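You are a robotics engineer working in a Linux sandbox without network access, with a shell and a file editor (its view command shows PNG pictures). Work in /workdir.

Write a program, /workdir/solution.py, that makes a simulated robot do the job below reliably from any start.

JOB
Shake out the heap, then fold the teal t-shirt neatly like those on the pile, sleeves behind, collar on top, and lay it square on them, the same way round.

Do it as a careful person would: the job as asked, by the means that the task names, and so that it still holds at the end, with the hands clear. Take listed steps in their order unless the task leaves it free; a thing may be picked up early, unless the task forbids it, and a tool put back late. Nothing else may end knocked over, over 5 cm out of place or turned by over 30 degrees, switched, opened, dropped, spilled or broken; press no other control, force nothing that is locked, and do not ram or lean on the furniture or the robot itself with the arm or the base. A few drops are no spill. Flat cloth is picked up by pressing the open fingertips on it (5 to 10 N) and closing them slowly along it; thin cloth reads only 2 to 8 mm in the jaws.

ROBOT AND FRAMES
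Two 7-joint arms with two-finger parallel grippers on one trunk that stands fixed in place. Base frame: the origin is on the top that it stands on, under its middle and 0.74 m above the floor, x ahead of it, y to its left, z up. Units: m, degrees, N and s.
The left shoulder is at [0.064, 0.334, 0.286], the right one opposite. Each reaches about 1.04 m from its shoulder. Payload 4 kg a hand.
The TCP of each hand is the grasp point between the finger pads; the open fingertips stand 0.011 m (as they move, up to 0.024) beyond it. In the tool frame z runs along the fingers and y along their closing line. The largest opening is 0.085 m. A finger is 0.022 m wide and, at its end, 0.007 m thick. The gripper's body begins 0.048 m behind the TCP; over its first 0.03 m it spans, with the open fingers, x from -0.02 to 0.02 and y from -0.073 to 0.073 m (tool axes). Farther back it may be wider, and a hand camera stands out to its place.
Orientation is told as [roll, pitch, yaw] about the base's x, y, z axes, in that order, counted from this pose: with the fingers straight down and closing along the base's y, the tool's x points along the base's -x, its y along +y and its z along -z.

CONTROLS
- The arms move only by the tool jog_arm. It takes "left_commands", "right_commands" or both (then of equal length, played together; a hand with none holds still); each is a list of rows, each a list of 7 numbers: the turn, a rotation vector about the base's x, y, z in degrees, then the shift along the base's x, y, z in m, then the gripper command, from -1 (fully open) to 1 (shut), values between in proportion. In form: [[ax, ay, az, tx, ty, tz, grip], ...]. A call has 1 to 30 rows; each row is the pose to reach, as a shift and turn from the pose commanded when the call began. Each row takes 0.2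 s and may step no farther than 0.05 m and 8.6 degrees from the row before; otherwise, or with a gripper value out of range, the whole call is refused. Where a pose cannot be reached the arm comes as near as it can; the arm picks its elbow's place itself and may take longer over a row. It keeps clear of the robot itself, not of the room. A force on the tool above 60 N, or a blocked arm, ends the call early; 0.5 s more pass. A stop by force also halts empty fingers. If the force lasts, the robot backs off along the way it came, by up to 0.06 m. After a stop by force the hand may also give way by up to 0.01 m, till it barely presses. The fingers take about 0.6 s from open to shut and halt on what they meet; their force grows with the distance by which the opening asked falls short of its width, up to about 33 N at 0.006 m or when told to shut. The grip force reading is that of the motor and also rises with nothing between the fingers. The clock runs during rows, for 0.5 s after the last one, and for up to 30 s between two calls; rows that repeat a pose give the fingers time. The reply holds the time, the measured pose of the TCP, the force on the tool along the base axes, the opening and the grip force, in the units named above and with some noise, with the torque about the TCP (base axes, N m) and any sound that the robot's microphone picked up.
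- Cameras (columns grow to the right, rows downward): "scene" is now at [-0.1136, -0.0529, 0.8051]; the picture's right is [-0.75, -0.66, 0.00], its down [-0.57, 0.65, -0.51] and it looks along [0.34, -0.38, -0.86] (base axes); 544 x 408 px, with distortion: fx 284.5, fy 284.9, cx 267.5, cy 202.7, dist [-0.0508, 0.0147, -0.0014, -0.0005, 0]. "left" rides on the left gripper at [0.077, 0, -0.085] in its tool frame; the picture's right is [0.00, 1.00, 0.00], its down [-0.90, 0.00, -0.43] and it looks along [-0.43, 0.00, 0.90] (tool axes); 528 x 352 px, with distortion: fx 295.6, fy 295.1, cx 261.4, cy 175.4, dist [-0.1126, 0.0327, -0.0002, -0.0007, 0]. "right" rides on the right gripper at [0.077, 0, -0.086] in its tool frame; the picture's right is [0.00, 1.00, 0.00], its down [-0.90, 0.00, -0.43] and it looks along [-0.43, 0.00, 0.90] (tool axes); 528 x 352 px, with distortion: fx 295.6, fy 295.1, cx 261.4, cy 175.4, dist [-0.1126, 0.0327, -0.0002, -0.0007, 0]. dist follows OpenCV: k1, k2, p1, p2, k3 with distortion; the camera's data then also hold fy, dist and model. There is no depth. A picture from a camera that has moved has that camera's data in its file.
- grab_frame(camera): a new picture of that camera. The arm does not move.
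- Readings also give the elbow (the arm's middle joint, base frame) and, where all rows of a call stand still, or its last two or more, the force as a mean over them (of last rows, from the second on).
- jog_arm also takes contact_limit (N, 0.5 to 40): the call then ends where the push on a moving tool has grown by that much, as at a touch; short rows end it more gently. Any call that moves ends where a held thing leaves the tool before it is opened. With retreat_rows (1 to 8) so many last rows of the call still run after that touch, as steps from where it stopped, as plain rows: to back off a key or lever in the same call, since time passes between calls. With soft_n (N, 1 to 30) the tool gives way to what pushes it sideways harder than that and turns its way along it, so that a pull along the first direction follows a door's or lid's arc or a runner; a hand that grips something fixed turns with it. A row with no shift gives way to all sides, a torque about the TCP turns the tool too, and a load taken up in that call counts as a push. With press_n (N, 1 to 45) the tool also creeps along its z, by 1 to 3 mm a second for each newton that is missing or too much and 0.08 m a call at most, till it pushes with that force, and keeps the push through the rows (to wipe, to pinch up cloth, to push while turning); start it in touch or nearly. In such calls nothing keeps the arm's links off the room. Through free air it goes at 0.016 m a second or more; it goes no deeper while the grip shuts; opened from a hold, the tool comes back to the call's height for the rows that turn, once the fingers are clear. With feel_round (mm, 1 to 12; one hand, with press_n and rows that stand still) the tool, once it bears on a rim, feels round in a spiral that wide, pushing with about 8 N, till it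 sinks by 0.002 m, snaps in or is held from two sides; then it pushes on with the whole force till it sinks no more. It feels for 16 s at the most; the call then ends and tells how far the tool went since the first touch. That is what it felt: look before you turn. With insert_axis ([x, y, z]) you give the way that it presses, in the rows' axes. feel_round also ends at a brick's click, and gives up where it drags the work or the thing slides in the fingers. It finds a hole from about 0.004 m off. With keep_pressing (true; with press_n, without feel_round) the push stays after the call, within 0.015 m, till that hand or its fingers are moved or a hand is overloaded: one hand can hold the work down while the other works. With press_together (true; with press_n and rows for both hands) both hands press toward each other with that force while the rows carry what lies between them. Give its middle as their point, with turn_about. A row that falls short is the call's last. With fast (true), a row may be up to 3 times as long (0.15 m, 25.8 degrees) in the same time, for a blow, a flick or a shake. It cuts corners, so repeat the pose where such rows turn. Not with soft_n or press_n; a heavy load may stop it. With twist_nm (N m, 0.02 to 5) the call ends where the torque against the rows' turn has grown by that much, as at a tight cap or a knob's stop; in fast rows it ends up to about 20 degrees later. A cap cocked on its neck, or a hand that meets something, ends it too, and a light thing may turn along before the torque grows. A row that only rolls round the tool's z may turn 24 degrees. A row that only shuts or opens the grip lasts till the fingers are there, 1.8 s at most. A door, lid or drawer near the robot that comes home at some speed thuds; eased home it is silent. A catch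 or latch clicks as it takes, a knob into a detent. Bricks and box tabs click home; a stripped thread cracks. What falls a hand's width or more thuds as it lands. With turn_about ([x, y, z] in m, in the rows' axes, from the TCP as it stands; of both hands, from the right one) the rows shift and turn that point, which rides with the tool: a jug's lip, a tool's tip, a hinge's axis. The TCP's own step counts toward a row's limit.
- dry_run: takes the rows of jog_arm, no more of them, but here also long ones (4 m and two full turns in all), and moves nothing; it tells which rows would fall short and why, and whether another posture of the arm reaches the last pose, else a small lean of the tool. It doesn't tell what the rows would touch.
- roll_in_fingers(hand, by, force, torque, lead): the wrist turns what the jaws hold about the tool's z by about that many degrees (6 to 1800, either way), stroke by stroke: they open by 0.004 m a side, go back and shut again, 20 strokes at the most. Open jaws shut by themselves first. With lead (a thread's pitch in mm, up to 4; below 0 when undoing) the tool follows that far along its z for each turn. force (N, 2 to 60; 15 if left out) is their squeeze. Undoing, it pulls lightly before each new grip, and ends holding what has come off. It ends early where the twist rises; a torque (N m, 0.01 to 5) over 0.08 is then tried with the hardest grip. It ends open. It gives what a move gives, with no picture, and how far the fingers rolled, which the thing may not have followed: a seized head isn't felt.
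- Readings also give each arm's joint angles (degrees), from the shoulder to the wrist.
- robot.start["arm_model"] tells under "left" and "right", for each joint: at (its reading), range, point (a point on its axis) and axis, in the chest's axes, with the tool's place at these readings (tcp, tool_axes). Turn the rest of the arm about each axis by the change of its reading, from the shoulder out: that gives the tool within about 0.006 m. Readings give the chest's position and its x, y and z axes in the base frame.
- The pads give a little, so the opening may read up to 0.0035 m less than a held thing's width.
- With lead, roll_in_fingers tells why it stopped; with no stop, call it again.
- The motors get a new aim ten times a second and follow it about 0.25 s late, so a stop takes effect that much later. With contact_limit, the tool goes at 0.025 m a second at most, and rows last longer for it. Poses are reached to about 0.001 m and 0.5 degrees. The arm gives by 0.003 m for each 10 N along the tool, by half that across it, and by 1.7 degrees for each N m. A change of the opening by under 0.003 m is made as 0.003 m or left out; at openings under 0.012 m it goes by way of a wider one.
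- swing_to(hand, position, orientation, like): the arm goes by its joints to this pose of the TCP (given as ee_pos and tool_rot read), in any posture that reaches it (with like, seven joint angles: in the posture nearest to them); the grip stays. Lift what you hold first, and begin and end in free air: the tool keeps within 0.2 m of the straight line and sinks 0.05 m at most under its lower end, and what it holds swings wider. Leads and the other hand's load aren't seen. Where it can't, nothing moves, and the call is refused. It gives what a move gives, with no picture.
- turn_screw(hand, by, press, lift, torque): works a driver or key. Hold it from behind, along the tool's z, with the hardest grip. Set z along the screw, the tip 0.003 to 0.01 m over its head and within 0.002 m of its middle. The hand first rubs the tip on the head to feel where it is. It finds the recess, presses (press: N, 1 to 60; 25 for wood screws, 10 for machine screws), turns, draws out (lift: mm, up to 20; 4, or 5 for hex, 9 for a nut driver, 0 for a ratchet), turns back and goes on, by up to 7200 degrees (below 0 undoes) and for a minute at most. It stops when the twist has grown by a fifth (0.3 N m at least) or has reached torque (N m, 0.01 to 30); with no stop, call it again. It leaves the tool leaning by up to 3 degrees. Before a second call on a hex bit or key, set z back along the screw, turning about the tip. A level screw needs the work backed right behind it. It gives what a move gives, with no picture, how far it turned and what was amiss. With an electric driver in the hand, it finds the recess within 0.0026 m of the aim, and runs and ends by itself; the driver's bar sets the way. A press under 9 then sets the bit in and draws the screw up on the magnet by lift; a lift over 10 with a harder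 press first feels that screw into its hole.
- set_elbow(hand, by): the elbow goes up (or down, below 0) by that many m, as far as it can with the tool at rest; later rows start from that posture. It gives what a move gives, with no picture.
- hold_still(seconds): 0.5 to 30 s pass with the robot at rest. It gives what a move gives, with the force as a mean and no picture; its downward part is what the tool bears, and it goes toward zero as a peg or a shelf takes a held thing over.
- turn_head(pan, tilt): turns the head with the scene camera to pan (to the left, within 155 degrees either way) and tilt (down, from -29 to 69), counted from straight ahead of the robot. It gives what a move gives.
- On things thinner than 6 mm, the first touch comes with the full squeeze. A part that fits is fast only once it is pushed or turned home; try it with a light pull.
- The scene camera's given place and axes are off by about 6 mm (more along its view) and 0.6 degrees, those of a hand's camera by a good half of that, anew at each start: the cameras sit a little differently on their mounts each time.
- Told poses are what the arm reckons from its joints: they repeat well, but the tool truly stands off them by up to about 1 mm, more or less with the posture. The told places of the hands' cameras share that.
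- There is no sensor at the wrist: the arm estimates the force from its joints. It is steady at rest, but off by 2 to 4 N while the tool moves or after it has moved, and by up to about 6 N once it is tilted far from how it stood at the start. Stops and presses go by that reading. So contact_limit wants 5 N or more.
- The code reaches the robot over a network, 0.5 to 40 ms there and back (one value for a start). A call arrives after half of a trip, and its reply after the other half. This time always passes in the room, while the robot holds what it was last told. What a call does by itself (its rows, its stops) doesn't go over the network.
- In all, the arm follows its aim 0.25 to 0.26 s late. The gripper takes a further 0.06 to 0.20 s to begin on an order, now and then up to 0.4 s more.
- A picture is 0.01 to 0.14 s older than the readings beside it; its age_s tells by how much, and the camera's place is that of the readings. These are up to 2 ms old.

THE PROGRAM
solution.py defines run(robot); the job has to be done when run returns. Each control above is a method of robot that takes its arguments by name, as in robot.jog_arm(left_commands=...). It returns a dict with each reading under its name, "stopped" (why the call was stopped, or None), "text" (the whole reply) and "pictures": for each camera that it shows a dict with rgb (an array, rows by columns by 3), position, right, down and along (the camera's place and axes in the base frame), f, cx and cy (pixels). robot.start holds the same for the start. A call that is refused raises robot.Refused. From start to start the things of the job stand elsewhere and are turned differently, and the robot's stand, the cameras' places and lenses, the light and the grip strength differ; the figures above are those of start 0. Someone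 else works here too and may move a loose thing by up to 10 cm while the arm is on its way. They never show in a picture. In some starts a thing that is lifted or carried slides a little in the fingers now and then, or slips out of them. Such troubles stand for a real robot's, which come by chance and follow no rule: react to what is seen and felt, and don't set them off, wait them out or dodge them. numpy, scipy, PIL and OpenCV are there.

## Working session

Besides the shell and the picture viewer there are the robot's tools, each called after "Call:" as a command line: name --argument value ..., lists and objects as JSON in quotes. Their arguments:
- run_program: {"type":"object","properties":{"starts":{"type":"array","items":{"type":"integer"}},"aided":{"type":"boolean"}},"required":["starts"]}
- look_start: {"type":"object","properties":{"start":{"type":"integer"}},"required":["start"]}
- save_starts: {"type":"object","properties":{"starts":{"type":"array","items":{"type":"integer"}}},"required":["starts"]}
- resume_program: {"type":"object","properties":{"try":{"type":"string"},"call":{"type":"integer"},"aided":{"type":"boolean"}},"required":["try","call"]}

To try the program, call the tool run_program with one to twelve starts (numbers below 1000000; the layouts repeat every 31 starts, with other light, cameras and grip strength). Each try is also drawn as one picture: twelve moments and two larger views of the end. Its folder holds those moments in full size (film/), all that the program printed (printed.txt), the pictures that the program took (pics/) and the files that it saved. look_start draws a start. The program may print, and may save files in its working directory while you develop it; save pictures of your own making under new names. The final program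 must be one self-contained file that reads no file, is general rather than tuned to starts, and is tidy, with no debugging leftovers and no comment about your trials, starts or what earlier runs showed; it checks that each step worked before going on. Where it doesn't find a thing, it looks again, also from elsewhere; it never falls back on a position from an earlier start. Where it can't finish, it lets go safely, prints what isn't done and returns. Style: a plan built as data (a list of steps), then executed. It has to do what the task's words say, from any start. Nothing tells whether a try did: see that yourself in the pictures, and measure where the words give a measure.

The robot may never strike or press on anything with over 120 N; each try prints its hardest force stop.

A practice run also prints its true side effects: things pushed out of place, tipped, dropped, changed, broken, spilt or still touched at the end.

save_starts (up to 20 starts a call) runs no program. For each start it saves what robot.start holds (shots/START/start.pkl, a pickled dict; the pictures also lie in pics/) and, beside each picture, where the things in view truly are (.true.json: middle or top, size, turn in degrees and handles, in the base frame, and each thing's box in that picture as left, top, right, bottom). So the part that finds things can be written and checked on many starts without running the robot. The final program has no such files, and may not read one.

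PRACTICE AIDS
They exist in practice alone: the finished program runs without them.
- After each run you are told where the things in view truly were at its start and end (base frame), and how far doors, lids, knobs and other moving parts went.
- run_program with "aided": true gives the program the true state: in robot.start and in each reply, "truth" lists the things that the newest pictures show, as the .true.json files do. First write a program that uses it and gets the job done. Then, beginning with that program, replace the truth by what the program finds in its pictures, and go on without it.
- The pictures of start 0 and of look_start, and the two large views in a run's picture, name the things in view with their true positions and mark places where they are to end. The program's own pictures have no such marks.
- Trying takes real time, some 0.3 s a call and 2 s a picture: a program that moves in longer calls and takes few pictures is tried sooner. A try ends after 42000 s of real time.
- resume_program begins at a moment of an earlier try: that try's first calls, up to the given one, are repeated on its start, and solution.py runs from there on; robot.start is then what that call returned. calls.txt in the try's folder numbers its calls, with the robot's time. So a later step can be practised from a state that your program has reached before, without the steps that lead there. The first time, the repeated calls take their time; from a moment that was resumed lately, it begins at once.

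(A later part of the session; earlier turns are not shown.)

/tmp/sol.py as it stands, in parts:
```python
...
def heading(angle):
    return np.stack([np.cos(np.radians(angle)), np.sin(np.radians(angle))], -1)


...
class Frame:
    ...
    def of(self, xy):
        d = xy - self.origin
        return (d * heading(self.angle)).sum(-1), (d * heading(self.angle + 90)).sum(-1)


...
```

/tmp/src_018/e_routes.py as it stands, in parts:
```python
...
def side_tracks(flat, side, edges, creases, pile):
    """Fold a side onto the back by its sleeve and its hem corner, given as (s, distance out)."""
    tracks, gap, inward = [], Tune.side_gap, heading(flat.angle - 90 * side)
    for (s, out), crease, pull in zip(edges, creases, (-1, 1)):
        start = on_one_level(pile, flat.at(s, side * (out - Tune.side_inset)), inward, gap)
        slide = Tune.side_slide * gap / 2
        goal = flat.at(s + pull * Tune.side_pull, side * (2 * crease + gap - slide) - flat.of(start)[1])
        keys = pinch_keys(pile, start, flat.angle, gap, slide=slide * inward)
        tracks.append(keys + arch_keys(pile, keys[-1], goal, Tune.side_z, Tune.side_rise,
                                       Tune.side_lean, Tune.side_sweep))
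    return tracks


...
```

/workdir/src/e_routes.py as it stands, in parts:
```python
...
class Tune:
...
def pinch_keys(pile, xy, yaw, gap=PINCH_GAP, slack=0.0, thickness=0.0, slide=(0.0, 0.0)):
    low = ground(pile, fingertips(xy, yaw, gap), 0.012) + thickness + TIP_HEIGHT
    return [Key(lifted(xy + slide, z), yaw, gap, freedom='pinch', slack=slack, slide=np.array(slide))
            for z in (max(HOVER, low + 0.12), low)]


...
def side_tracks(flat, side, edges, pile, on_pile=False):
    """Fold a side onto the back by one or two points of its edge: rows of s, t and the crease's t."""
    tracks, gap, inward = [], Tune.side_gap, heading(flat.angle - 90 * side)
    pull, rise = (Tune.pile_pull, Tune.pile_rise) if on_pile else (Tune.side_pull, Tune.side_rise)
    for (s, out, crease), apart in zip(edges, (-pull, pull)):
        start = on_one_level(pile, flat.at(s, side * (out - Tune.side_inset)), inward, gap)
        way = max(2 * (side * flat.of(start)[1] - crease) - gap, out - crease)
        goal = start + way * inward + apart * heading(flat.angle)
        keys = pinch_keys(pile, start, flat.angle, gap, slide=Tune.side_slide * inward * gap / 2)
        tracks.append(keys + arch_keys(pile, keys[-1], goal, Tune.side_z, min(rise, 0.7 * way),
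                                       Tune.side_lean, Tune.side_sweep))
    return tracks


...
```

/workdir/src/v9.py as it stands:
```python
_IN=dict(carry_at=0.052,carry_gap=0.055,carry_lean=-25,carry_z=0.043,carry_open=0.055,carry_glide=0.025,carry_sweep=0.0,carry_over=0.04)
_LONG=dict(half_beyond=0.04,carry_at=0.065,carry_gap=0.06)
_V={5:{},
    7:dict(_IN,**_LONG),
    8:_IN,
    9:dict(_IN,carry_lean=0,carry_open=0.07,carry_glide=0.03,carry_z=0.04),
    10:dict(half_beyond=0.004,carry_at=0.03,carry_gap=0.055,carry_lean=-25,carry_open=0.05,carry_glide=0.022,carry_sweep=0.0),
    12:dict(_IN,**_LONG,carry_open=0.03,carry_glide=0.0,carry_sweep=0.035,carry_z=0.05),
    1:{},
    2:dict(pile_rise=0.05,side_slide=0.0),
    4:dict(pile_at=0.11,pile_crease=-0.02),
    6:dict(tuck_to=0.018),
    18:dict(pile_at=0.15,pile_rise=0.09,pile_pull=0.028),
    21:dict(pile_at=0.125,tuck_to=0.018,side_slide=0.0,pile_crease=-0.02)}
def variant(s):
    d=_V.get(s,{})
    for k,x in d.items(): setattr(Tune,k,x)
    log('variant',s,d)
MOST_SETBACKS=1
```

```bash
cd /workdir/src; cat a_head.py b_arm.py c_robot.py
```

```text
"""Shake out a t-shirt, fold it like those on the pile and lay it on them.

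Lengths are in metres and angles in degrees, in the robot's base frame.
"""
import itertools
from contextlib import suppress
from dataclasses import dataclass, field, replace
from functools import cached_property

import cv2
import numpy as np
from scipy import ndimage
from scipy.spatial.transform import Rotation

HANDS = ('left', 'right')
UP = np.array([0.0, 0.0, 1.0])


class Trouble(Exception):
    """A step didn't work; `then` names the step to go on with."""

    def __init__(self, why, then=None):
        super().__init__(why)
        self.then = then


class Missed(Trouble):
    """A pinch caught nothing; the cloth still lies much as it did."""


# ---------------------------------------------------------------- geometry

def norm(v):
    return np.linalg.norm(v, axis=-1)


def unit(v):
    return v / np.maximum(norm(v), 1e-9)[..., None]


def heading(angle):
    return np.stack([np.cos(np.radians(angle)), np.sin(np.radians(angle))], -1)


def bearing(v):
    return np.degrees(np.arctan2(v[..., 1], v[..., 0]))


def wrap(angle):
    return (angle + 180) % 360 - 180


def lifted(xy, z):
    """Points of the table plane, given a height."""
    xy = np.asarray(xy, float)
    return np.concatenate([xy, np.broadcast_to(z, xy.shape[:-1])[..., None]], -1)


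@dataclass
class Frame:
    """Axes on the table: s runs along the angle, t to the left of it."""
    origin: np.ndarray
    angle: float

    def at(self, s, t=0.0):
        s, t = np.asarray(s)[..., None], np.asarray(t)[..., None]
        return self.origin + s * heading(self.angle) + t * heading(self.angle + 90)

    def of(self, xy):
        d = xy - self.origin
        return (d * heading(self.angle)).sum(-1), (d * heading(self.angle + 90)).sum(-1)


@dataclass
class Box(Frame):
    """A rectangle about its origin, with the height of its top."""
    length: float
    width: float
    top: float = 0.0

    def outside(self, xy):
        """How far points lie outside the edges; below 0 inside."""
        s, t = self.of(xy)
        return np.maximum(np.abs(s) - self.length / 2, np.abs(t) - self.width / 2)


# ---------------------------------------------------------------- arm model
# A pose is [x, y, z, yaw, lean x, lean y]: the TCP of the upright hand, the side that its
# camera is on (the fingers close across it) and the angle by which it leans on its fingertips.

SHOULDER = {'left': np.array([0.06, 0.33, 0.286]), 'right': np.array([0.06, -0.33, 0.286])}
UPPER_ARM, FOREARM, HAND_LENGTH = 0.421, 0.314, 0.3095
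FINGERTIPS = 0.018                          # where they hold cloth, beyond the TCP
HAND_CAMERA = np.array([0.077, 0.0, -0.085])
HAND_CAMERA_AXES = np.array([[0, 1, 0], [-0.9, 0, -0.43], [-0.43, 0, 0.9]]).T
HAND_BALLS = np.array([                     # x, y, z in the tool frame, and radius
    [0, 0.018, 0, 0.014], [0, -0.018, 0, 0.014], [0, 0.036, -0.058, 0.026],
    [0, -0.036, -0.058, 0.026], [0.083, 0, -0.097, 0.032], [0, 0, -0.11, 0.045],
    [0, 0, -0.175, 0.047], [0, 0, -0.24, 0.047], [0, 0, -0.31, 0.052]])
ALONG_FOREARM, ALONG_UPPER_ARM = np.arange(1, 5)[:, None] / 4, np.arange(1, 6)[:, None] / 5
ARM_RADII = np.r_[HAND_BALLS[:, 3], np.full(9, 0.053)]
WARY_RADII = np.r_[HAND_BALLS[:, 3], np.full(9, 0.068)]     # the elbows may drift
POSTS = np.array([[0, 0, 0.057], [0.06, 0.33, 0.048], [0.06, -0.33, 0.048]])    # x, y, radius
BODY_BALLS = np.array(
    [[0, 0, z, 0.058] for z in (0.02, 0.07, 0.12)]
    + [[-0.27 * (z - 0.14), 0, z, 0.04] for z in np.arange(0.19, 0.85, 0.08)]
    + [[x, y, z, r] for x, y, r in POSTS[1:] for z in (0.03, 0.09, 0.15, 0.21)])

LEANS = {
    'fixed': np.zeros((1, 2)),
    'pinch': np.arange(-30, 31, 6)[:, None] * np.array([1.0, 0.0]),     # both tips stay level
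    'free': np.vstack([np.zeros((1, 2))] + [
        size * heading(np.arange(count) * 360 / count)
        for size, count in ((11, 8), (22, 8), (35, 12), (50, 12))])}
TOO_HARD = 20.0


@dataclass
class Key:
    """A waypoint of one hand; `freedom` and `slack` tell how its lean and yaw may vary."""
    point: np.ndarray
    yaw: float
    gap: float = 0.0
    lean: np.ndarray = field(default_factory=lambda: np.zeros(2))
    freedom: str = 'free'
    slack: float = 0.0
    step: float = 0.045
    slide: np.ndarray = field(default_factory=lambda: np.zeros(2))     # while the fingers shut


def tool_axes(pose):
    """The tool's axes, as the columns of a matrix."""
    c, s = np.moveaxis(heading(pose[..., 3]), -1, 0)
    o = np.zeros_like(c)
    upright = np.stack([c, s, o, s, -c, o, o, o, o - 1], -1).reshape(c.shape + (3, 3))
    tilt = np.radians(np.stack([-pose[..., 5], pose[..., 4], o], -1)).reshape(-1, 3)
    return Rotation.from_rotvec(tilt).as_matrix().reshape(upright.shape) @ upright


def tcp_shift(axes):
    """How far the TCP moves as the hand leans over."""
    return -FINGERTIPS * (axes[..., 2] + UP)


def tcp_of(pose):
    return pose[..., :3] + tcp_shift(tool_axes(pose))


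def ramp(value, easy, limit):
    """A cost that starts at `easy`, is 1 at `limit` and rises steeply beyond it."""
    v = np.maximum((value - easy) / (limit - easy), 0)
    return np.minimum(v, 1) ** 2 + 3 * TOO_HARD * np.maximum(v - 1, 0)


def gap_between(balls, radii, others, other_radii):
    """The least distance between two sets of balls."""
    square = ((balls ** 2).sum(-1)[..., None] + (others ** 2).sum(-1)[..., None, :]
              - 2 * balls @ np.swapaxes(others, -1, -2))
    return (np.sqrt(np.maximum(square, 0)) - radii[:, None] - other_radii).min((-1, -2))


class Arm:
    """One arm, elbow up, at an array of poses."""

    def __init__(self, hand, pose):
        axes, shoulder = tool_axes(pose), SHOULDER[hand]
        tcp = pose[..., :3] + tcp_shift(axes)
        wrist = tcp - HAND_LENGTH * axes[..., 2]
        self.span = norm(wrist - shoulder)
        self.radius = norm((wrist - shoulder)[..., :2])
        out = unit(wrist - shoulder)
        d = np.clip(self.span, 0.12, UPPER_ARM + FOREARM - 1e-3)[..., None]
        foot = (UPPER_ARM ** 2 - FOREARM ** 2 + d * d) / (2 * d)
        rise = np.sqrt(np.maximum(UPPER_ARM ** 2 - foot ** 2, 0))
        self.elbow = shoulder + foot * out + rise * unit(UP - out * out[..., 2:])
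        along = (unit(wrist - self.elbow) * axes[..., 2]).sum(-1)
        self.bend = np.degrees(np.arccos(np.clip(along, -1, 1)))
        side = np.cross(UP, out)
        self.twist = np.degrees(np.arctan2((side * axes[..., 0]).sum(-1),
                                           -(side * axes[..., 1]).sum(-1)))
        self.shoulder, self.wrist, self.fingers = shoulder, wrist, axes[..., 2]
        wrist, elbow = wrist[..., None, :], self.elbow[..., None, :]
        self.balls = np.concatenate([
            tcp[..., None, :] + HAND_BALLS[:, :3] @ np.swapaxes(axes, -1, -2),
            wrist + ALONG_FOREARM * (elbow - wrist),
            elbow + ALONG_UPPER_ARM * (shoulder - elbow)], -2)

    def joints(self):
        """The joint angles, from the shoulder to the wrist, but for a lean to the side."""
        mirror, way = np.sign(self.shoulder[1]), bearing(self.wrist - self.shoulder)
        links = np.array([self.elbow - self.shoulder, self.wrist - self.elbow, self.fingers])
        tilts = np.degrees(np.arctan2(links[:, :2] @ heading(way), links[:, 2]))
        shoulder, elbow, wrist = wrap(np.diff(tilts, prepend=0))
        return [-mirror * way, shoulder, 0, elbow, 0, wrist, -mirror * self.twist]

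    def strain(self, pile=None):
        """The cost of nearing a joint's end, the robot's body, the table or the pile."""
        body = gap_between(self.balls[..., :-1, :], ARM_RADII[:-1],
                           BODY_BALLS[:, :3], BODY_BALLS[:, 3])
        own = norm(self.balls[..., :7, :] - self.shoulder) - ARM_RADII[:7] - 0.07
        low, radii = self.balls[..., 2:6, :], ARM_RADII[2:6]
        ground = low[..., 2] - radii
        if pile is not None:
            ground = np.minimum(ground, np.maximum(ground - pile.top,
                                                   pile.outside(low[..., :2]) - radii))
        return (ramp(self.span, 0.30, 0.262) + ramp(self.span, 0.66, 0.715)
                + ramp(self.bend, 100, 113)
                + ramp(np.abs(self.twist), 115, 152) + ramp(self.radius, 0.25, 0.15)
                + ramp(body, 0.04, 0.012) + ramp(own.min(-1), 0.08, 0.03)
                + ramp(ground.min(-1), 0.025, 0.006))

    def crowding(self, balls):
        """The cost of nearing the other arm."""
        return ramp(gap_between(self.balls, WARY_RADII, balls, WARY_RADII), 0.055, 0.018)


class Choices:
    """The poses that one hand may take at each of its keys."""

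    def __init__(self, hand, keys, turn, skew, pile):
        count = len(LEANS['free'])
        self.poses = np.zeros((len(keys), count, 6))
        extras = np.zeros((len(keys), count))
        for poses, extra, key in zip(self.poses, extras, keys):
            leans = np.resize(LEANS[key.freedom], (count, 2))
            yaw = key.yaw + skew * key.slack
            poses[:, :4] = *key.point, yaw + turn
            poses[:, 4:] = Frame(key.lean, yaw).at(*leans.T)
            extra[:] = ((norm(leans) / (20 if key.freedom == 'pinch' else 50)) ** 2
                        + (skew * key.slack / 50) ** 2)
        self.arm = Arm(hand, self.poses)
        self.cost = self.arm.strain(pile) + extras + ramp(norm(self.poses[..., 4:]), 55, 72)
        before, after = self.poses[:-1, :, None], self.poses[1:, None, :]
        room = 15 + 170 * norm(after[..., :3] - before[..., :3])
        wanted = np.diff([key.lean for key in keys], axis=0)[:, None, None]
        jump = np.abs(self.arm.twist[1:, None, :] - self.arm.twist[:-1, :, None]) > 110
        sway = (norm(after[..., 4:] - before[..., 4:] - wanted) / room) ** 2
        self.change = sway + sway ** 2 / 2 + 5 * TOO_HARD * jump

    def best(self, other=None):
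        """The cheapest chain of poses: its cost, the poses and the arm's balls."""
        cost = self.cost if other is None else self.cost + self.arm.crowding(other[:, None])
        total, back = cost[0], []
        for change, here in zip(self.change, cost[1:]):
            back.append((total[:, None] + change).argmin(0))
            total = (total[:, None] + change).min(0) + here
        chain = [total.argmin()]
        for step in reversed(back):
            chain.insert(0, step[chain[0]])
        index = np.arange(len(chain)), chain
        return total.min(), self.poses[index], self.arm.balls[index]


@dataclass
class Route:
    """Keys of one or both hands, played together, and the poses chosen for them."""
    keys: dict
    poses: dict
    cost: float


def solve(keys, pile=None, turns=(0, 180)):
    """Choose each hand's camera side and leans so that the arms stay at ease and apart."""
    options = []
    for hand in keys:
        skews = (-1, -0.5, 0, 0.5, 1) if any(key.slack for key in keys[hand]) else (0,)
        choices = [Choices(hand, keys[hand], turn, skew, pile) for turn in turns for skew in skews]
        options.append([(choice, choice.best()) for choice in choices])
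    best = Route(keys, {}, np.inf)
    for pick in sorted(itertools.product(*options), key=lambda p: sum(a[0] for _, a in p))[:16]:
        choices, alone = zip(*pick)
        least = sum(chain[0] for chain in alone)
        for first in range(len(pick)):      # the hand that gives way first
            if least + 3 * first >= best.cost:
                break
            chains = list(alone)
            if len(pick) == 2:
                for i in (first, 1 - first, first, 1 - first):
                    chains[i] = choices[i].best(chains[1 - i][2])
            cost = sum(chain[0] for chain in chains)
            if cost < best.cost:
                best = Route(keys, {hand: chain[1] for hand, chain in zip(keys, chains)}, cost)
    return best


def solve_either(tracks, pile=None):
    """Solve one or two tracks of keys, giving each to the hand that suits it best."""
    route = min((solve(dict(zip(hands, tracks)), pile)
                 for hands in itertools.permutations(HANDS, len(tracks))), key=lambda r: r.cost)
    if route.cost > 0.8 * TOO_HARD:         # then the fingers may close somewhat askew
        route = solve({hand: [replace(key, slack=30) for key in track]
                       for hand, track in route.keys.items()}, pile)
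    return route

# ---------------------------------------------------------------- moving the robot

FULL_GAP = 0.085
HOVER = 0.17                # the least height at which an arm swings
PRESS, TOUCH, FIRM_GRIP, EMPTY_GAP = 7.0, 8.0, 12.0, 0.0008
SHUT_TIPS = 0.021           # how far the shut fingers, pressed, reach beyond the TCP


def grip_command(gap):
    return float(np.clip(1 - 2 * gap / FULL_GAP, -1, 1))


def other_hand(hand):
    return HANDS[1 - HANDS.index(hand)]


def stride(a, b, step, turn):
    """How many rows it takes from one pose to the next."""
    return max(norm(b[:3] - a[:3]) / step, norm(b[3:6] - a[3:6]) / turn)


def shaded(eye, points, balls, radii):
    """Which points some balls hide from an eye."""
    rays, offsets = unit(points - eye[..., None, :]), balls - eye[..., None, :]
    along = rays @ np.swapaxes(offsets, -1, -2)
    miss = (offsets ** 2).sum(-1)[..., None, :] - along ** 2
    return ((along > 0.15) & (miss < radii ** 2)).any(-1)


def view_poses(hand, points):
    """Poses from which a hand's camera looks down on some points, and their costs."""
    middle = (points.min(0) + points.max(0)) / 2
    home = unit(SHOULDER[hand][:2] - middle)
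    yaw, height, shift = (v.ravel() for v in np.meshgrid(
        np.arange(0, 360, 20), (0.38, 0.44, 0.5, 0.56), (-0.07, 0, 0.07, 0.15, 0.25)))
    eye = lifted(middle + shift[:, None] * home, height)
    lean = np.degrees(np.arctan2(shift, height))[:, None] * home - 18 * heading(yaw)
    poses = np.c_[eye, yaw, lean]
    axes = tool_axes(poses)
    poses[:, :3] -= axes @ HAND_CAMERA + tcp_shift(axes)
    local = (lifted(points, 0.0) - eye[:, None]) @ axes @ HAND_CAMERA_AXES
    x, y = np.moveaxis(local[..., :2] / np.maximum(local[..., 2:], 1e-3), -1, 0)
    arm = Arm(hand, poses)
    hidden = ((np.abs(x) > 0.86) | (np.abs(y) > 0.56) | behind_fingers(x, y)
              | shaded(eye, lifted(points, 0.0), arm.balls, ARM_RADII))
    return poses, arm.strain() + 25 * hidden.mean(-1) + 7 * height + (shift / 0.09) ** 2


class Rig:
    """The robot, moved by poses and routes."""

    def __init__(self, robot):
        self.robot, self.state = robot, dict(robot.start)
        self.gap = {hand: self.state[hand + '_width'] for hand in HANDS}

    def call(self, name, **arguments):
        try:
            reply = getattr(self.robot, name)(**arguments)
        except self.robot.Refused as refusal:
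            raise Trouble(f'the robot refused a move ({refusal})') from refusal
        self.state.update(reply)
        return reply

    def axes(self, hand):
        turn = Rotation.from_euler('xyz', self.state[hand + '_tool_rot'], degrees=True)
        return turn.as_matrix() * [-1, 1, -1]

    def pose(self, hand):
        axes = self.axes(hand)
        lean = np.degrees(np.arccos(np.clip(-axes[2, 2], -1, 1))) * unit(-axes[:2, 2])
        pose = np.r_[self.state[hand + '_ee_pos'] - tcp_shift(axes), 0, lean]
        x, y, _ = axes[:, 0] @ tool_axes(pose)
        pose[3] = -np.degrees(np.arctan2(y, x))
        return pose

    def holds(self, hand):
        return self.gap[hand] == 0 and self.state[hand + '_width'] > EMPTY_GAP

    def play(self, rows, **options):
        """Play rows of pose and gap for one or both hands; tells why it stopped, if it did."""
        count = len(next(iter(rows.values())))
        for part in np.array_split(np.arange(count), -(-count // 29)):
            commands = {}
            for hand, track in rows.items():
                turn = Rotation.from_matrix(tool_axes(track[part]) @ self.axes(hand).T)
                moves = np.c_[turn.as_rotvec(degrees=True), tcp_of(track[part]) - self.state[hand + '_ee_pos'],
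                              [grip_command(gap) for gap in track[part, 6]]]
                halfway = np.r_[moves[0, :6] / 2, moves[0, 6]]
                commands[hand + '_commands'] = [halfway.tolist()] + moves.tolist()
                self.gap[hand] = track[part[-1], 6]
            stopped = self.call('jog_arm', **commands, **options)['stopped']
            if stopped:
                return stopped
        return None

    def arrive(self, rows, **options):
        stopped = self.play(rows, **options)
        if stopped:
            raise Trouble(f'a move was stopped ({stopped})')
        for hand, track in rows.items():
            if norm(track[-1, :3] - self.pose(hand)[:3]) > 0.02:
                raise Trouble(f'the {hand} hand fell short')

    def rows(self, route, first=0, last=None):
        """Rows from where the hands are through some keys of a route."""
        rows = {hand: [] for hand in route.keys}
        now = {hand: self.pose(hand) for hand in route.keys}
        for hand, pose in now.items():
            yaw = route.poses[hand][first, 3]
            pose[3] = yaw + wrap(pose[3] - yaw)
        for i in range(len(next(iter(route.keys.values()))))[first:last]:
            count = 1 + int(max(stride(now[hand], route.poses[hand][i], keys[i].step,
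                                       155 * keys[i].step) for hand, keys in route.keys.items()))
            for hand, keys in route.keys.items():
                way = np.linspace(now[hand], route.poses[hand][i], count + 1)[1:]
                rows[hand] += [np.r_[pose, keys[i].gap] for pose in way]
                now[hand] = way[-1]
        return {hand: np.array(track) for hand, track in rows.items()}

    def follow(self, route, first=0, last=None, **options):
        self.arrive(self.rows(route, first, last), **options)

    def rests(self, hand):
        """Poses at which an idle hand may wait, the present one first."""
        centre = SHOULDER[hand][:2]
        return np.array([self.pose(hand)] + [[*(centre + 0.38 * heading(way)), 0.27, way, 0, 0]
                                             for way in np.sign(centre[1]) * np.array([0, 30, 60, 90])])

    def rest_beside(self, hand, balls, extra=0.0):
        """The nearest rest that keeps a hand clear of the other arm's balls, and its cost."""
        rests = self.rests(hand)
        room = gap_between(Arm(hand, rests[:, None]).balls, ARM_RADII, balls, ARM_RADII).min(-1)
        cost = ramp(room, 0.14, 0.06) + ramp(rests[:, 2], 0.12, 0.09) + extra + 0.1 * np.arange(len(rests))
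        return rests[cost.argmin()], cost.min()

    def elbow_drift(self, hand):
        return norm(Arm(hand, self.pose(hand)).elbow - self.state[hand + '_elbow'])

    def raise_elbows(self):
        """Undo the sideways drift that the elbows pick up as the wrists turn."""
        for hand in HANDS:
            if self.elbow_drift(hand) > 0.14:
                self.call('set_elbow', hand=hand, by=0.2)

    def swing(self, hand, pose):
        """Take an empty hand to a pose by its joints, elbow up; tells whether the way was free."""
        if np.allclose(pose[:3], self.pose(hand)[:3], atol=0.003) and self.elbow_drift(hand) < 0.1:
            if np.allclose(tool_axes(pose), self.axes(hand), atol=0.02):
                return True
        turn = Rotation.from_matrix(tool_axes(pose) * [-1, 1, -1])
        try:
            self.call('swing_to', hand=hand, position=tcp_of(pose).tolist(),
                      orientation=turn.as_euler('xyz', degrees=True).tolist(),
                      like=np.array(Arm(hand, pose).joints()).tolist())
        except Trouble:
            return False
        return norm(pose[:3] - self.pose(hand)[:3]) < 0.02

    def travel(self, goals):
        """Take the empty hands to their goals in turn, by way of their rests if they would meet."""
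        def crowded(hand):
            idle = other_hand(hand)
            return Arm(hand, goals[hand]).crowding(Arm(idle, self.pose(idle)).balls)
        for aside in ((), HANDS[:1], HANDS[1:], HANDS):
            for hand in aside:
                self.swing(hand, self.rests(hand)[2])
            first, second = sorted(HANDS, key=crowded)
            if self.swing(first, goals[first]):
                if self.swing(second, goals[second]):
                    return True
            elif self.swing(second, goals[second]) and self.swing(first, goals[first]):
                return True
        return False

    def approach(self, route):
        """Go to a route's first keys; a hand with no part in it waits out of the way."""
        if route.cost > 4 * TOO_HARD:
            raise Trouble('the cloth lies where the hands cannot get at it')
        goals = {hand: poses[0] for hand, poses in route.poses.items()}
        for hand in set(HANDS) - set(goals):
            busy = other_hand(hand)
            goals[hand] = self.rest_beside(hand, Arm(busy, route.poses[busy]).balls)[0]
        if not self.travel(goals):
            raise Trouble("the arms are in each other's way")

    def work_fingers(self, hands, gaps, rise=0.0, **options):
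        rows = [[0, 0, 0, 0, 0, rise, grip_command(gap)] for gap in gaps]
        self.call('jog_arm', **{hand + '_commands': rows for hand in hands}, **options)
        self.gap.update({hand: gaps[-1] for hand in hands})

    def pinch(self, route, firm=True):
        """Come down from a route's first keys, press the fingertips on the cloth and close."""
        rows, commands = self.rows(route, 1, 2), {}
        for hand, track in rows.items():
            track[:, :2] -= np.linspace(0, 1, len(track) + 2)[2:, None] ** 0.5 * route.keys[hand][1].slide
        self.arrive(rows)
        for hand, keys in route.keys.items():
            shut = [[0, 0, 0, *keys[1].slide.tolist(), 0, 1]] * (2 if keys[1].slide.any() else 1)
            commands[hand + '_commands'] = [[0] * 6 + [grip_command(keys[1].gap)]] * 3 + shut
            self.gap[hand] = 0.0
        self.call('jog_arm', **commands, press_n=PRESS)
        weak = [hand for hand in route.keys if firm and self.state[hand + '_gripper_force'] < FIRM_GRIP]
        if weak:
            self.work_fingers(weak, [0.0, 0.011, 0.0], rise=0.004)
        for hand in route.keys:
            if not self.holds(hand):
                raise Missed(f'the {hand} hand caught no cloth')

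    def feel_height(self, xy):
        """The height of what lies at a place, by a light touch of the shut fingers."""
        heights = (HOVER + 0.02, HOVER - 0.04, SHUT_TIPS + 0.005, HOVER + 0.02)
        route = min((solve_either([[Key(lifted(xy, z), yaw, freedom='pinch') for z in heights]])
                     for yaw in (0, 45, 90, 135)), key=lambda option: option.cost)
        hand, = route.keys
        self.approach(route)
        self.work_fingers([hand], [0.0])
        self.follow(route, 1, 2)
        height = np.inf
        for _ in range(4):              # a stop counts once it comes twice at the same height
            before, touched = height, self.play(self.rows(route, 2, 3), contact_limit=TOUCH)
            height = self.pose(hand)[2] - SHUT_TIPS
            if not touched or before - height < 0.006:
                break
        self.follow(route, 3)
        return min(before, height + 0.002) if touched else 0.0

    def picture(self, camera):
        """A picture at rest; a hand's fingers are first opened to its sides."""
        if camera in HANDS:
            self.work_fingers([camera], [FULL_GAP])
        data = self.call('grab_frame', camera=camera)['pictures'][camera]
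        balls = np.vstack([Arm(hand, self.pose(hand)).balls for hand in HANDS] + [BODY_BALLS[:, :3]])
        return Picture(data, balls, np.r_[ARM_RADII, ARM_RADII, BODY_BALLS[:, 3]], camera in HANDS)

    def stand_over(self, points, shun=None):
        """Bring the hand camera with the best view of some points above them; tells whose."""
        options = []
        for hand in HANDS:
            poses, cost = view_poses(hand, points)
            now = self.pose(hand)
            cost = cost + norm(poses[:, :3] - now[:3]) + 6 * (hand == shun)
            cost += np.abs(Arm(hand, poses).twist - Arm(hand, now).twist) / 300
            idle, unlike = other_hand(hand), np.abs(wrap(poses[:, 3] - poses[cost.argmin(), 3])) > 50
            for i in (cost.argmin(), np.where(unlike, cost, np.inf).argmin()):
                eye = tcp_of(poses[i]) + tool_axes(poses[i]) @ HAND_CAMERA
                hidden = shaded(eye, lifted(points, 0.0), Arm(idle, self.rests(idle)).balls, ARM_RADII + 0.03)
                rest, more = self.rest_beside(idle, Arm(hand, poses[i, None]).balls, 30 * hidden.mean(-1))
                options.append((cost[i] + more, hand, {hand: poses[i], idle: rest}))
        for _, hand, goals in sorted(options, key=lambda option: option[0]):
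            if self.travel(goals):
                return hand
        raise Trouble("neither hand gets over the cloth to look at it")
```

```bash
cd /workdir/src; cat d_vision.py; cat build.sh; cat t_mock.py
```

```text
# ---------------------------------------------------------------- seeing

CLOTH_HEIGHT = 0.008        # of a lying edge, as seen from above


def behind_fingers(x, y):
    """Which rays of a hand camera may end on its open fingers."""
    return ((y > 0.10 + 0.6 * np.maximum(np.abs(x) - 0.49, 0))
            & (np.abs(x) > 0.28 + 0.45 * np.maximum(y - 0.28, 0)))


class Picture:
    """A camera's picture, and which of its pixels aren't covered by the robot."""

    def __init__(self, data, balls, radii, on_hand):
        self.data, self.position = data, np.array(data['position'])
        self.axes = np.array([data['right'], data['down'], data['along']]).T
        self.rgb = np.ascontiguousarray(data['rgb']).astype(np.float32)
        height, width = self.rgb.shape[:2]
        self.clear = np.zeros((height, width), np.float32)
        self.clear[2:-2, 2:-2] = 1
        depths = (balls - self.position) @ self.axes[:, 2]
        for pixel, depth, radius in zip(self.pixels(balls), depths, radii):
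            if depth > 0.15 and pixel[0] > -9999:
                size = data['f'] * radius / depth
                cv2.circle(self.clear, (int(pixel[0]), int(pixel[1])), int(1.15 * size), 0, -1)
        if on_hand:
            rows, columns = np.indices((height, width))
            self.clear[behind_fingers((columns - data['cx']) / data['f'],
                                      (rows - data['cy']) / data['f'])] = 0

    def pixels(self, points):
        data, local = self.data, (points - self.position) @ self.axes
        x, y = np.moveaxis(local[..., :2] / np.maximum(local[..., 2:], 1e-3), -1, 0)
        k1, k2, p1, p2, k3 = data.get('dist', np.zeros(5))
        r = x * x + y * y
        grown = 1 + r * (k1 + r * (k2 + r * k3))
        u = data['f'] * (x * grown + 2 * p1 * x * y + p2 * (r + 2 * x * x)) + data['cx']
        v = data.get('fy', data['f']) * (y * grown + p1 * (r + 2 * y * y) + 2 * p2 * x * y) + data['cy']
        return np.where((r < 2.2)[..., None], np.stack([u, v], -1), -9999).astype(np.float32)


class TopView:
    """A picture redrawn from above on a level plane, in a frame's rows (s) and columns (t)."""

    def __init__(self, picture, frame, height=CLOTH_HEIGHT, half=0.42, cell=0.002):
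        self.picture, self.frame, self.height, self.cell = picture, frame, height, cell
        self.ticks = np.arange(-half, half, cell)
        self.xy = frame.at(self.ticks[:, None], self.ticks[None, :])
        pixels = picture.pixels(lifted(self.xy, height))
        self.rgb = cv2.remap(picture.rgb, pixels, None, cv2.INTER_LINEAR)
        self.clear = cv2.remap(picture.clear, pixels, None, cv2.INTER_NEAREST) > 0
        self.inside = cv2.remap(np.ones_like(picture.clear), pixels, None, cv2.INTER_LINEAR) > 0.99
        red, green, blue = np.moveaxis(np.log(cv2.GaussianBlur(self.rgb, (0, 0), 0.8) + 6), -1, 0)
        self.green_over_red, self.green_over_blue = green - red, green - blue

    def morph(self, mask, operation, radius):
        size = 2 * max(1, round(radius / self.cell)) + 1
        disc = cv2.getStructuringElement(cv2.MORPH_ELLIPSE, (size, size))
        return cv2.morphologyEx(mask.astype(np.uint8), operation, disc) > 0

    @cached_property
    def teal(self):
        """Cells of the shirts' colour, cut halfway between that and what lies around it."""
        cool = (self.green_over_red > 0.3) & (np.abs(self.green_over_blue) < 0.4) & self.inside
        core = self.morph(cool, cv2.MORPH_ERODE, 0.012)
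        if not core.any():
            return core
        depth, hue = np.median(self.green_over_red[core]), np.median(self.green_over_blue[core])
        near = np.abs(self.green_over_blue - hue) < 0.3
        teal = (self.green_over_red > max(0.4 * depth, 0.2)) & near & self.inside
        return self.morph(teal, cv2.MORPH_OPEN, 0.004)

    @cached_property
    def cloth(self):
        """Teal cells, the print's blue, purple, red and green ones, and all that they enclose."""
        over_red, over_blue = self.green_over_red, self.green_over_blue
        vivid = ((over_blue < -0.3) | (over_red < -0.45) & (over_blue < 0.2)
                 | (over_red > 0.6) & (over_blue > 0.25))
        vivid = self.morph(vivid & self.clear, cv2.MORPH_OPEN, 0.004)
        vivid &= self.morph(self.teal, cv2.MORPH_DILATE, 0.025)
        return ndimage.binary_fill_holes(self.morph(self.teal | vivid, cv2.MORPH_CLOSE, 0.004))

    @cached_property
    def printed(self):
        return self.morph(self.cloth & ~self.teal & self.clear, cv2.MORPH_OPEN, 0.008)

    @cached_property
    def lower_print(self):
        """The print's blue, purple and red dots, which nothing on the table looks like."""
        return self.morph(self.printed & (self.green_over_blue < 0.2), cv2.MORPH_OPEN, 0.006)

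    def pieces(self, mask, least=0.002):
        """The connected parts of a mask that have some area, largest first."""
        labels, _ = ndimage.label(mask)
        areas = np.bincount(labels.ravel())[1:] * self.cell ** 2
        return [labels == i + 1 for i in np.argsort(-areas) if areas[i] > least]

    def garments(self):
        """The cloth, parted into the things that it makes up even if they touch; largest first."""
        cores, count = ndimage.label(self.morph(self.cloth, cv2.MORPH_ERODE, 0.04))
        joined_up, _ = ndimage.label(self.cloth)
        nearest = cores[tuple(ndimage.distance_transform_edt(
            cores == 0, return_distances=False, return_indices=True))]
        parts = [(nearest == i) & np.isin(joined_up, joined_up[cores == i])
                 for i in range(1, count + 1)]
        return sorted(parts, key=lambda part: -part.sum())

    def area(self, mask):
        return mask.sum() * self.cell ** 2

    def places_at(self, height):
        """Where the rays through the cells meet another level."""
        eye = self.picture.position
        return eye[:2] + (self.xy - eye[:2]) * (eye[2] - height) / (eye[2] - self.height)

    def covered_by(self, box, margin):
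        """The cells that a box stands on or hides."""
        return np.any([box.outside(self.places_at(z)) < margin
                       for z in (self.height, box.top / 2, box.top)], 0)

    def locate(self, earlier):
        """Where an earlier view's frame would have to lie for its print to fall on this one's."""
        cells = earlier.morph(earlier.printed, cv2.MORPH_DILATE, 0.008)[::2, ::2]
        s, t = earlier.frame.of(earlier.xy[::2, ::2][cells])
        now = np.dstack([self.green_over_red, self.green_over_blue])
        then = np.dstack([earlier.green_over_red, earlier.green_over_blue])[::2, ::2][cells]
        now, then = now - np.median(now[self.teal], 0), then - np.median(
            np.dstack([earlier.green_over_red, earlier.green_over_blue])[earlier.teal], 0)
        best, ticks = earlier.frame, np.arange(-6, 7)
        for shift, turn in ((0.012, 6.0), (0.002, 1.0)):
            origins = best.at(shift * ticks[:, None], shift * ticks[None, :]).reshape(-1, 1, 2)
            angles = best.angle + turn * ticks
            misfit = np.array([
                np.minimum(norm(self.sample(now, Frame(origins, angle).at(s, t)) - then), 0.8).mean(-1)
                for angle in angles])
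            i, j = np.unravel_index(misfit.argmin(), misfit.shape)
            best = Frame(origins[j, 0], angles[i])
        return best, misfit.min()

    def outline(self, mask):
        """The edge of a mask's largest part, anticlockwise, about a cell from point to point."""
        contours, _ = cv2.findContours(mask.astype(np.uint8), cv2.RETR_EXTERNAL, cv2.CHAIN_APPROX_NONE)
        columns, rows = max(contours, key=cv2.contourArea)[:, 0].T
        points = ndimage.gaussian_filter1d(self.xy[rows, columns], 1.2, axis=0, mode='wrap')
        x, y = points.T
        return points if (x * np.roll(y, -1) - y * np.roll(x, -1)).sum() > 0 else points[::-1]

    def sample(self, mask, xy):
        index = np.round((np.stack(self.frame.of(xy)) - self.ticks[0]) / self.cell).astype(int)
        return mask[tuple(np.clip(index, 0, len(self.ticks) - 1))]


@dataclass
class Corner:
    point: np.ndarray
    inward: np.ndarray
    angle: float


def corners(outline, reach=11):
    """The outward corners of an outline."""
    before, after = (unit(np.roll(outline, shift, 0) - outline) for shift in (reach, -reach))
    angle = (bearing(before) - bearing(after)) % 360
    sharp = (angle == ndimage.minimum_filter1d(angle, 2 * reach, mode='wrap')) & (angle < 150)
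    return [Corner(outline[i], unit(before[i] + after[i]), angle[i]) for i in np.flatnonzero(sharp)]


def fit_box(outline, angle, swing=10):
    """The rectangle round an outline, turned from the given angle till the sides run along it."""
    def crookedness(way):
        s, t = Frame(np.zeros(2), way).of(outline)
        total = 0.0
        for along, across in ((s, t), (t, s)):
            middle = np.abs(across - (across.max() + across.min()) / 2) < 0.38 * np.ptp(across)
            high = along > (along.max() + along.min()) / 2
            total += sum(((side - side.mean()) ** 2).sum()
                         for side in (along[middle & ~high], along[middle & high]) if len(side))
        return total
    frame = Frame(np.zeros(2), min(angle + np.arange(-swing, swing + 0.1, 0.5), key=crookedness))
    low, high = np.percentile(frame.of(outline), (0.5, 99.5), axis=1)
    return Box(frame.at(*(low + high) / 2), frame.angle, *(high - low))


def table_edges(picture, angle):
    """The rectangle at this angle whose edges best part the wooden top from the floor."""
    view = TopView(picture, Frame(np.zeros(2), angle), 0.0, half=1.1, cell=0.005)
    red_less, blue_less = view.green_over_red, view.green_over_blue
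    yellow = blue_less + 1.5 * red_less
    teal = view.morph((red_less > 0.45) & view.inside, cv2.MORPH_OPEN, 0.01)
    ring = (view.morph(teal, cv2.MORPH_DILATE, 0.05) & ~view.morph(teal, cv2.MORPH_DILATE, 0.015)
            & view.inside)
    wood = np.percentile(blue_less[ring], 80)
    wooden = (blue_less > wood - 0.22) & (red_less < 0.12) & view.inside
    beyond = view.inside & (red_less < 0.15)
    steps = {}
    for axis, sign in itertools.product((0, 1), (-1, 1)):
        def moved(image, cells):
            return np.roll(image, sign * cells, axis)
        step = (moved(yellow, 2) + moved(yellow, 3) - moved(yellow, -2) - moved(yellow, -3)) / 2
        step = np.clip(step, -0.12, 0.12) * (
            moved(wooden, 2) & moved(wooden, 3) & moved(beyond, -2) & moved(beyond, -3)
            & (moved(blue_less, -2) > wood / 3))
        steps[axis, sign] = step.T if axis else step
    cells, middle = np.argwhere(teal), len(view.ticks) // 2
    cells = cells[np.abs(cells - np.median(cells, 0)).max(1) < 72]
    inner_low = np.minimum(np.percentile(cells, 3, axis=0), middle - 12).astype(int)
    inner_high = np.maximum(np.percentile(cells, 97, axis=0) - 4, middle + 12).astype(int)
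    low, high, support = np.maximum(inner_low - 32, 0), inner_high + 16, np.zeros((2, 2))
    for axis in (0, 1) * 3:
        down, up = (steps[axis, sign][:, low[1 - axis]:high[1 - axis]].sum(1) for sign in (-1, 1))
        low[axis] = 5 + np.argmax(down[5:inner_low[axis]])
        high[axis] = inner_high[axis] + np.argmax(up[inner_high[axis]:-5])
        support[:, axis] = down[low[axis]], up[high[axis]]
    ends = view.ticks[np.array([low, high])]
    unseen = support.argmin()           # the far end of the table is out of sight
    ends.flat[unseen] = -0.27 if unseen < 2 else 0.27
    return (support.sum() - support.min(),
            Box(view.frame.at(*ends.mean(0)), angle, *(ends[1] - ends[0])))


def find_table(picture):
    def best(angles):
        return max((table_edges(picture, angle) for angle in angles), key=lambda pair: pair[0])[1]
    return best(best(np.arange(-44, 46, 2.0)).angle + np.arange(-1.5, 1.6, 0.5))


def farthest(values, places, place):
    """The most of an outline's positive values at a place across it; NaN where it has a gap."""
    near = (np.abs(places - place) < 0.004) & (values > 0.03)
    return values[near].max() if near.any() else np.nan
#!/bin/bash
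# build.sh            -> clean solution.py ; build.sh dev [variant.py] -> with logging
cd /workdir/src
cat a_head.py b_arm.py c_robot.py d_vision.py e_routes.py f_steps.py g_plan.py > /tmp/sol.py
if [ "$1" = dev ]; then
python3 - "$2" <<'P'
import sys
ids=open('/workdir/dev/piles.py').read().split('\n')[0][4:]
open('/tmp/sol.py','a').write(open('z_dev.py').read().replace('@IDS@',ids)+(open(sys.argv[1]).read() if sys.argv[1] else ''))
P
fi
cp /tmp/sol.py ../solution.py; python3 -m py_compile ../solution.py && wc -l ../solution.py; rm -rf ../__pycache__
"""python3 t_mock.py starts... : runs ../solution.py (dev build) on a kinematic mock"""
import sys,os,time,pickle,glob,json; sys.path.insert(0,'/workdir/dev')
from common import truth,load,loadpic
import numpy as np, cv2
SRC=open('/workdir/solution.py').read()
TAB=pickle.load(open('/workdir/dev/tables.pkl','rb'))
HEAP=np.array([(0.13,0),(0.11,0.05),(0.085,0.055),(0.06,0.08),(0.02,0.065),(-0.04,0.06),(-0.08,0.045),(-0.07,0.015),(-0.12,0.005),(-0.095,-0.075),(-0.075,-0.07),(-0.05,-0.087),(0.03,-0.095),(0.08,-0.075)])
def half(p): return np.array(list(p)+[(s,-t) for s,t in p[::-1]])
FLAT=half([(0.008,0),(0,0.055),(0.02,0.095),(0.06,0.16),(0.11,0.22),(0.18,0.2),(0.19,0.16),(0.415,0.16)])
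SHAKEN=half([(0.03,0),(0.03,0.16),(0.22,0.165),(0.27,0.21),(0.33,0.21),(0.28,0.08),(0.24,0)])
DOTS=[((0.0,0),(230,225,50)),((0.02,-0.034),(40,170,90)),((0.06,-0.034),(45,125,220)),((0.08,0),(140,80,200)),((0.06,0.034),(200,60,65)),((0.02,0.034),(240,130,70))]
def terms(G,a,pile):
    g=type('g',(),G)
    body=g.gap_between(a.balls[...,:-1,:],g.ARM_RADII[:-1],g.BODY_BALLS[:,:3],g.BODY_BALLS[:,3])
    own=(g.norm(a.balls[...,:7,:]-a.shoulder)-g.ARM_RADII[:7]-0.07).min(-1)
    low=(a.balls[...,2:6,2]-g.ARM_RADII[2:6]).min(-1)
    return 'span %.2f bend %.0f twist %.0f rad %.2f body %.3f own %.3f low %.3f'%(a.span,a.bend,a.twist,a.radius,body,own,low)
def mock(s):
    os.makedirs(f'/tmp/mock/{s}',exist_ok=True); os.chdir(f'/tmp/mock/{s}')
    for f in glob.glob('*.png'): os.remove(f)
    G={}; exec(SRC,G); g=type('g',(),G); Frame,R=G['Frame'],G['Rotation']
    tr=truth(s); p=[t for t in tr if 'folded' in t['name'] and t['centre'][2]>0.02][0]
    pile=G['Box'](np.array(p['centre'][:2]),p['yaw']+90,0.222,0.184,0.04)
    oc=np.array([t for t in tr if t['name']=='teal t-shirt'][0]['own_corners'])[:,:2]
    W=dict(frame=Frame(oc[2:].mean(0),G['bearing'](oc[3]-oc[2])),poly=HEAP,dots=None,taut=0.41)
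    class Refused(Exception): pass
    class Rob:
        def __init__(self):
            self.start=dict(load(s),truth=tr); self.st={k:v for k,v in self.start.items() if k not in ('pictures','truth')}; self.t=0; self.cpu=time.process_time()
        def axes(self,h): return R.from_euler('xyz',self.st[h+'_tool_rot'],degrees=True).as_matrix()*[-1,1,-1]
        def put(self,h,pos,ax):
            st=self.st; st[h+'_ee_pos']=list(map(float,pos)); st[h+'_tool_rot']=R.from_matrix(ax*[-1,1,-1]).as_euler('xyz',degrees=True).tolist()
            lean=np.degrees(np.arccos(np.clip(-ax[2,2],-1,1)))*G['unit'](-ax[:2,2]); pose=np.r_[pos-G['tcp_shift'](ax),0,lean]
            x,y,_=ax[:,0]@G['tool_axes'](pose); pose[3]=-np.degrees(np.arctan2(y,x)); a=G['Arm'](h,pose)
            st[h+'_elbow']=a.elbow.tolist(); st[h+'_joint angles']=[0,10,0,90,0,80,float(a.twist)*(-1 if h=='left' else 1)]
            return a
        def out(self,dt,stopped=None,**k):
            self.t+=dt+time.process_time()-self.cpu; self.st['time_s']=self.t; o=dict(self.st,stopped=stopped,text='',**k); self.cpu=time.process_time(); return o
        def swing_to(self,hand,position,orientation,like):
            a=self.put(hand,position,R.from_euler('xyz',orientation,degrees=True).as_matrix()*[-1,1,-1]); return self.out(5)
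        def set_elbow(self,**k): return self.out(2)
        def turn_head(self,**k): return self.out(1)
        def hold_still(self,seconds): return self.out(seconds)
        def jog_arm(self,fast=False,press_n=None,contact_limit=None,**k):
            c={h[:-9]:np.array(v) for h,v in k.items() if h.endswith('_commands')}; n=len(next(iter(c.values()))); m=3 if fast else 1; stopped=None
            base={h:(np.array(self.st[h+'_ee_pos']),self.axes(h)) for h in c}
            for h,rows in c.items():
                if len(rows)!=n or n>30: raise Refused('count')
                r=np.vstack([np.zeros(7),rows]); q=R.from_rotvec(r[:,:3],degrees=True)
                if np.linalg.norm(np.diff(r[:,3:6],axis=0),axis=1).max()>0.05*m or np.degrees((q[1:]*q[:-1].inv()).magnitude()).max()>8.6*m: raise Refused('step too far')
            worst=0
            for i in range(n):
                A={h:self.put(h,base[h][0]+c[h][i,3:6],R.from_rotvec(c[h][i,:3],degrees=True).as_matrix()@base[h][1]) if h in c else self.put(h,np.array(self.st[h+'_ee_pos']),self.axes(h)) for h in ('left','right')}
                v=[float(A[h].strain(None if G['_STEP'][0] in ('fetch','return') else pile)) for h in A]+[float(A['left'].crowding(A['right'].balls))]
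                if max(v)>worst: worst=max(v); why=np.round(v,1).tolist(),i,n,G['_STEP'][0],terms(G,A['left' if v[0]>v[1] else 'right'],pile)
                if contact_limit and len(c)==1 and self.st[list(c)[0]+'_ee_pos'][2]<0.067: h=list(c)[0]; self.st[h+'_ee_pos'][2]=0.066; stopped='force'; break
                if contact_limit and len(c)==2 and np.linalg.norm(np.subtract(self.st['left_ee_pos'],self.st['right_ee_pos']))>W['taut']-0.035: stopped='force'; break
            if worst>4: G['log']('   MOCK strain l,r,crowd',why)
            for h in c:
                gap=(1-c[h][-1,6])*0.0425; self.st[h+'_width']=max(gap,0.004); self.st[h+'_gripper_force']=30 if gap<1e-4 else 0
            return self.out(0.2*n+0.5+(2 if press_n or contact_limit else 0),stopped)
        def grab_frame(self,camera):
            if camera=='scene': return self.out(0,pictures=self.start['pictures'])
            t=time.process_time()
            d=dict(self.start['pictures'][camera]); ax=self.axes(camera); ca=ax@G['HAND_CAMERA_AXES']; ca/=np.linalg.norm(ca,axis=0)
            d.update(position=np.array(self.st[camera+'_ee_pos'])+ax@G['HAND_CAMERA'],right=ca[:,0],down=ca[:,1],along=ca[:,2])
            im=np.zeros_like(d['rgb']); im[:]=(190,155,105); d['rgb']=im; P=G['Picture'](d,np.zeros((0,3)),[],False)
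            def poly(xy,z,col):
                xy=np.vstack([np.linspace(a,b,12) for a,b in zip(xy,np.roll(xy,-1,0))]); px=P.pixels(G['lifted'](xy,z)); px=px[px[:,0]>-9000]
                if len(px)>2: cv2.fillPoly(im,[np.round(px*16).astype(np.int32)],col,cv2.LINE_AA,4)
            def dots(f,z):
                for (a,b),col in DOTS: poly(G['ring'](f.at(a,b),0.018),z,col)
            poly(pile.at(*(np.array([(1,1),(1,-1),(-1,-1),(-1,1)])*[0.111,0.092]).T),0.03,(65,170,170)); dots(Frame(pile.at(-0.015),pile.angle+180),0.04)
            xy=W['frame'].at(*W['poly'].T); z=W.get('z',0.008)
            poly(xy,z,(65,170,170))
            if W['dots']: dots(W['dots'],z)
            self.cpu+=time.process_time()-t
            return self.out(0,pictures={camera:d})
    Rob.Refused=Refused
    J=G['Job']; sal=J.shake_and_lay
    def sal2(self,lay,*a,**k):
        W['taut']=lay.width+0.01; o=sal(self,lay,*a,**k); W.update(frame=lay.frame if lay.run<0.35 else Frame(lay.frame.at(0.035),lay.frame.angle),poly=SHAKEN if lay.run<0.35 else FLAT,dots=None)
        if lay.run<0.35 and ((self.rig_first_left_is_3)!=lay.forward): W['dots']=Frame(lay.frame.at(0.2),lay.frame.angle+180)
        return o
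    J.shake_and_lay=sal2
    pin=G['Rig'].pinch
    def pin2(self,route,*a,**k):
        job=G['_JOB'][0]; step=G['_STEP'][0]
        if os.environ.get('KEYS')==step:
            for h,ps in route.poses.items():
                for q in ps: a_=G['Arm'](h,q); G['log']('   MOCK key',h[0],np.round(q[:3],2).tolist(),np.round(q[3:]).tolist(),round(float(a_.strain(pile)),1),terms(G,a_,pile))
        if step=='shake': job.rig_first_left_is_3=bool(np.linalg.norm(route.poses['left'][1,:2]-oc[3])<0.06)
        if 'side' in step:
            k_=1 if 'left' in step else -1; q=W['poly'].copy(); q[:,1]=k_*np.minimum(k_*q[:,1],0.092); W['poly']=q
        if step=='half':
            f=Frame(pile.at(-0.34),pile.angle) if job.on_pile else W['frame']; W.update(frame=Frame(f.at(0.34),f.angle),poly=np.array([(1,1),(1,-1),(-1,-1),(-1,1)])*[0.112,0.092],dots=Frame(f.at(0.325),f.angle+180),z=0.06 if job.on_pile else 0.02)
        if step=='stack': W.update(frame=pile,dots=Frame(pile.at(-0.015),pile.angle+180),z=0.06)
        return pin(self,route,*a,**k)
    G['Rig'].pinch=pin2
    pp=J.push_pile
    def pp2(self,goal):
        pp(self,goal); pile.origin=self.pile.origin
        if G['_STEP'][0]=='return': W.update(dots=Frame(pile.at(-0.015),pile.angle+180))
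    J.push_pile=pp2
    ron=J.route_on
    def ron2(self,keys):
        r=ron(self,keys)
        if os.environ.get('KEYS')=='on':
            for h,ps in r.poses.items():
                for q in ps: a_=G['Arm'](h,q); G['log']('   MOCK key',h[0],np.round(q[:3],2).tolist(),np.round(q[3:]).tolist(),round(float(a_.strain(pile)),1),terms(G,a_,pile))
        return r
    J.route_on=ron2
    try: G['run'](Rob())
    except Exception as e:
        import traceback; G['log']('CRASH',traceback.format_exc())
    return s
if __name__=='__main__':
    from multiprocessing import Pool
    cv2.setNumThreads(1)
    L=[int(a) for a in sys.argv[1:]] or list(range(31))
    for s in Pool(2).imap(mock,L):
        lines=open(f'/tmp/mock/{s}/log.txt').read().split('\n')
        print(s,'t',lines[-2].split()[0] if lines[-2].split() else '','routes',' '.join(l.split()[3] for l in lines if ' route ' in l),*['\n     '+l[15:190] for l in lines if 'TROUBLE' in l or 'MOCK' in l or 'Error' in l])
```

```bash
cd /workdir/src; python3 - <<'P'
s=open('e_routes.py').read()
old="""        way = max(2 * (side * flat.of(start)[1] - crease) - gap, out - crease)
        goal = start + way * inward + apart * heading(flat.angle)
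        keys = pinch_keys(pile, start, flat.angle, gap, slide=Tune.side_slide * inward * gap / 2)
"""
new="""        slide = Tune.side_slide * gap / 2
        way = max(2 * (side * flat.of(start)[1] - crease) - gap + slide, out - crease)
        goal = start + way * inward + apart * heading(flat.angle)
        keys = pinch_keys(pile, start, flat.angle, gap, slide=slide * inward)
"""
assert old in s
open('e_routes.py','w').write(s.replace(old,new))
P
sed -n 288,312p f_steps.py; ./build.sh dev v9.py; OMP_NUM_THREADS=1 OPENBLAS_NUM_THREADS=1 python3 t_mock.py 5 1
```

```text
        view, shirt = self.look_at_shirt(self.flat.angle)
        self.centre(np.r_[0.012, 0.02, 0.028, np.arange(0.23, 0.39, 0.02)[:0 if self.on_pile else None]])
        widths = np.array([self.out(1, s) + self.out(-1, s) for s in (0.06, 0.12, 0.25, 0.3, 0.36)])
        if self.on_pile:
            length, least = self.flat.of(self.laid.origin)[0] + 0.06, [0.18, 0.27, 0, 0, 0]
        else:
            length, least = np.mean([self.hem_at(side, 0.1) for side in (1, -1)]), [0.22, 0.31, 0.27, 0.27, 0.26]
        s, t = self.flat.of(view.xy)
        if view.area(view.printed & shirt & (s < 0.22) & (np.abs(t) < 0.1)) > PRINT_AREA / 2:
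            raise Trouble('the shirt lies face up', 'shake' if self.on_pile else 'spread')
        if length < 0.38 or (widths < least).any():
            raise Trouble("the shirt doesn't lie flat", 'shake' if self.on_pile else 'spread')

    def edge(self, side, station, crease):
        """Where a side's edge can be pinched on the table, and the crease to fold it about."""
        out = np.nan_to_num(self.out(side, station), nan=0.13)
        outs = np.arange(0.1, out, 0.001)
        held = max(outs[self.table.outside(self.flat.at(station, side * outs)) < -0.018], default=0.1)
        return station, held - self.deeper, crease

    def fold_side(self, side):
        half = self.pile.width / 2
        if self.on_pile:
            tucked = np.nan_to_num(max(Tune.least_out - self.out(side, Tune.pile_at), 0))
            edges = [self.edge(side, Tune.pile_at, half + Tune.pile_crease - tucked / 2)]
1768 ../solution.py
5 t 297.4 routes 0.0 2.5 6.6 0.0 0.5 11.3 15.9
1 t 265.1 routes 0.0 8.1 18.4 0.1 0.0 11.4
```

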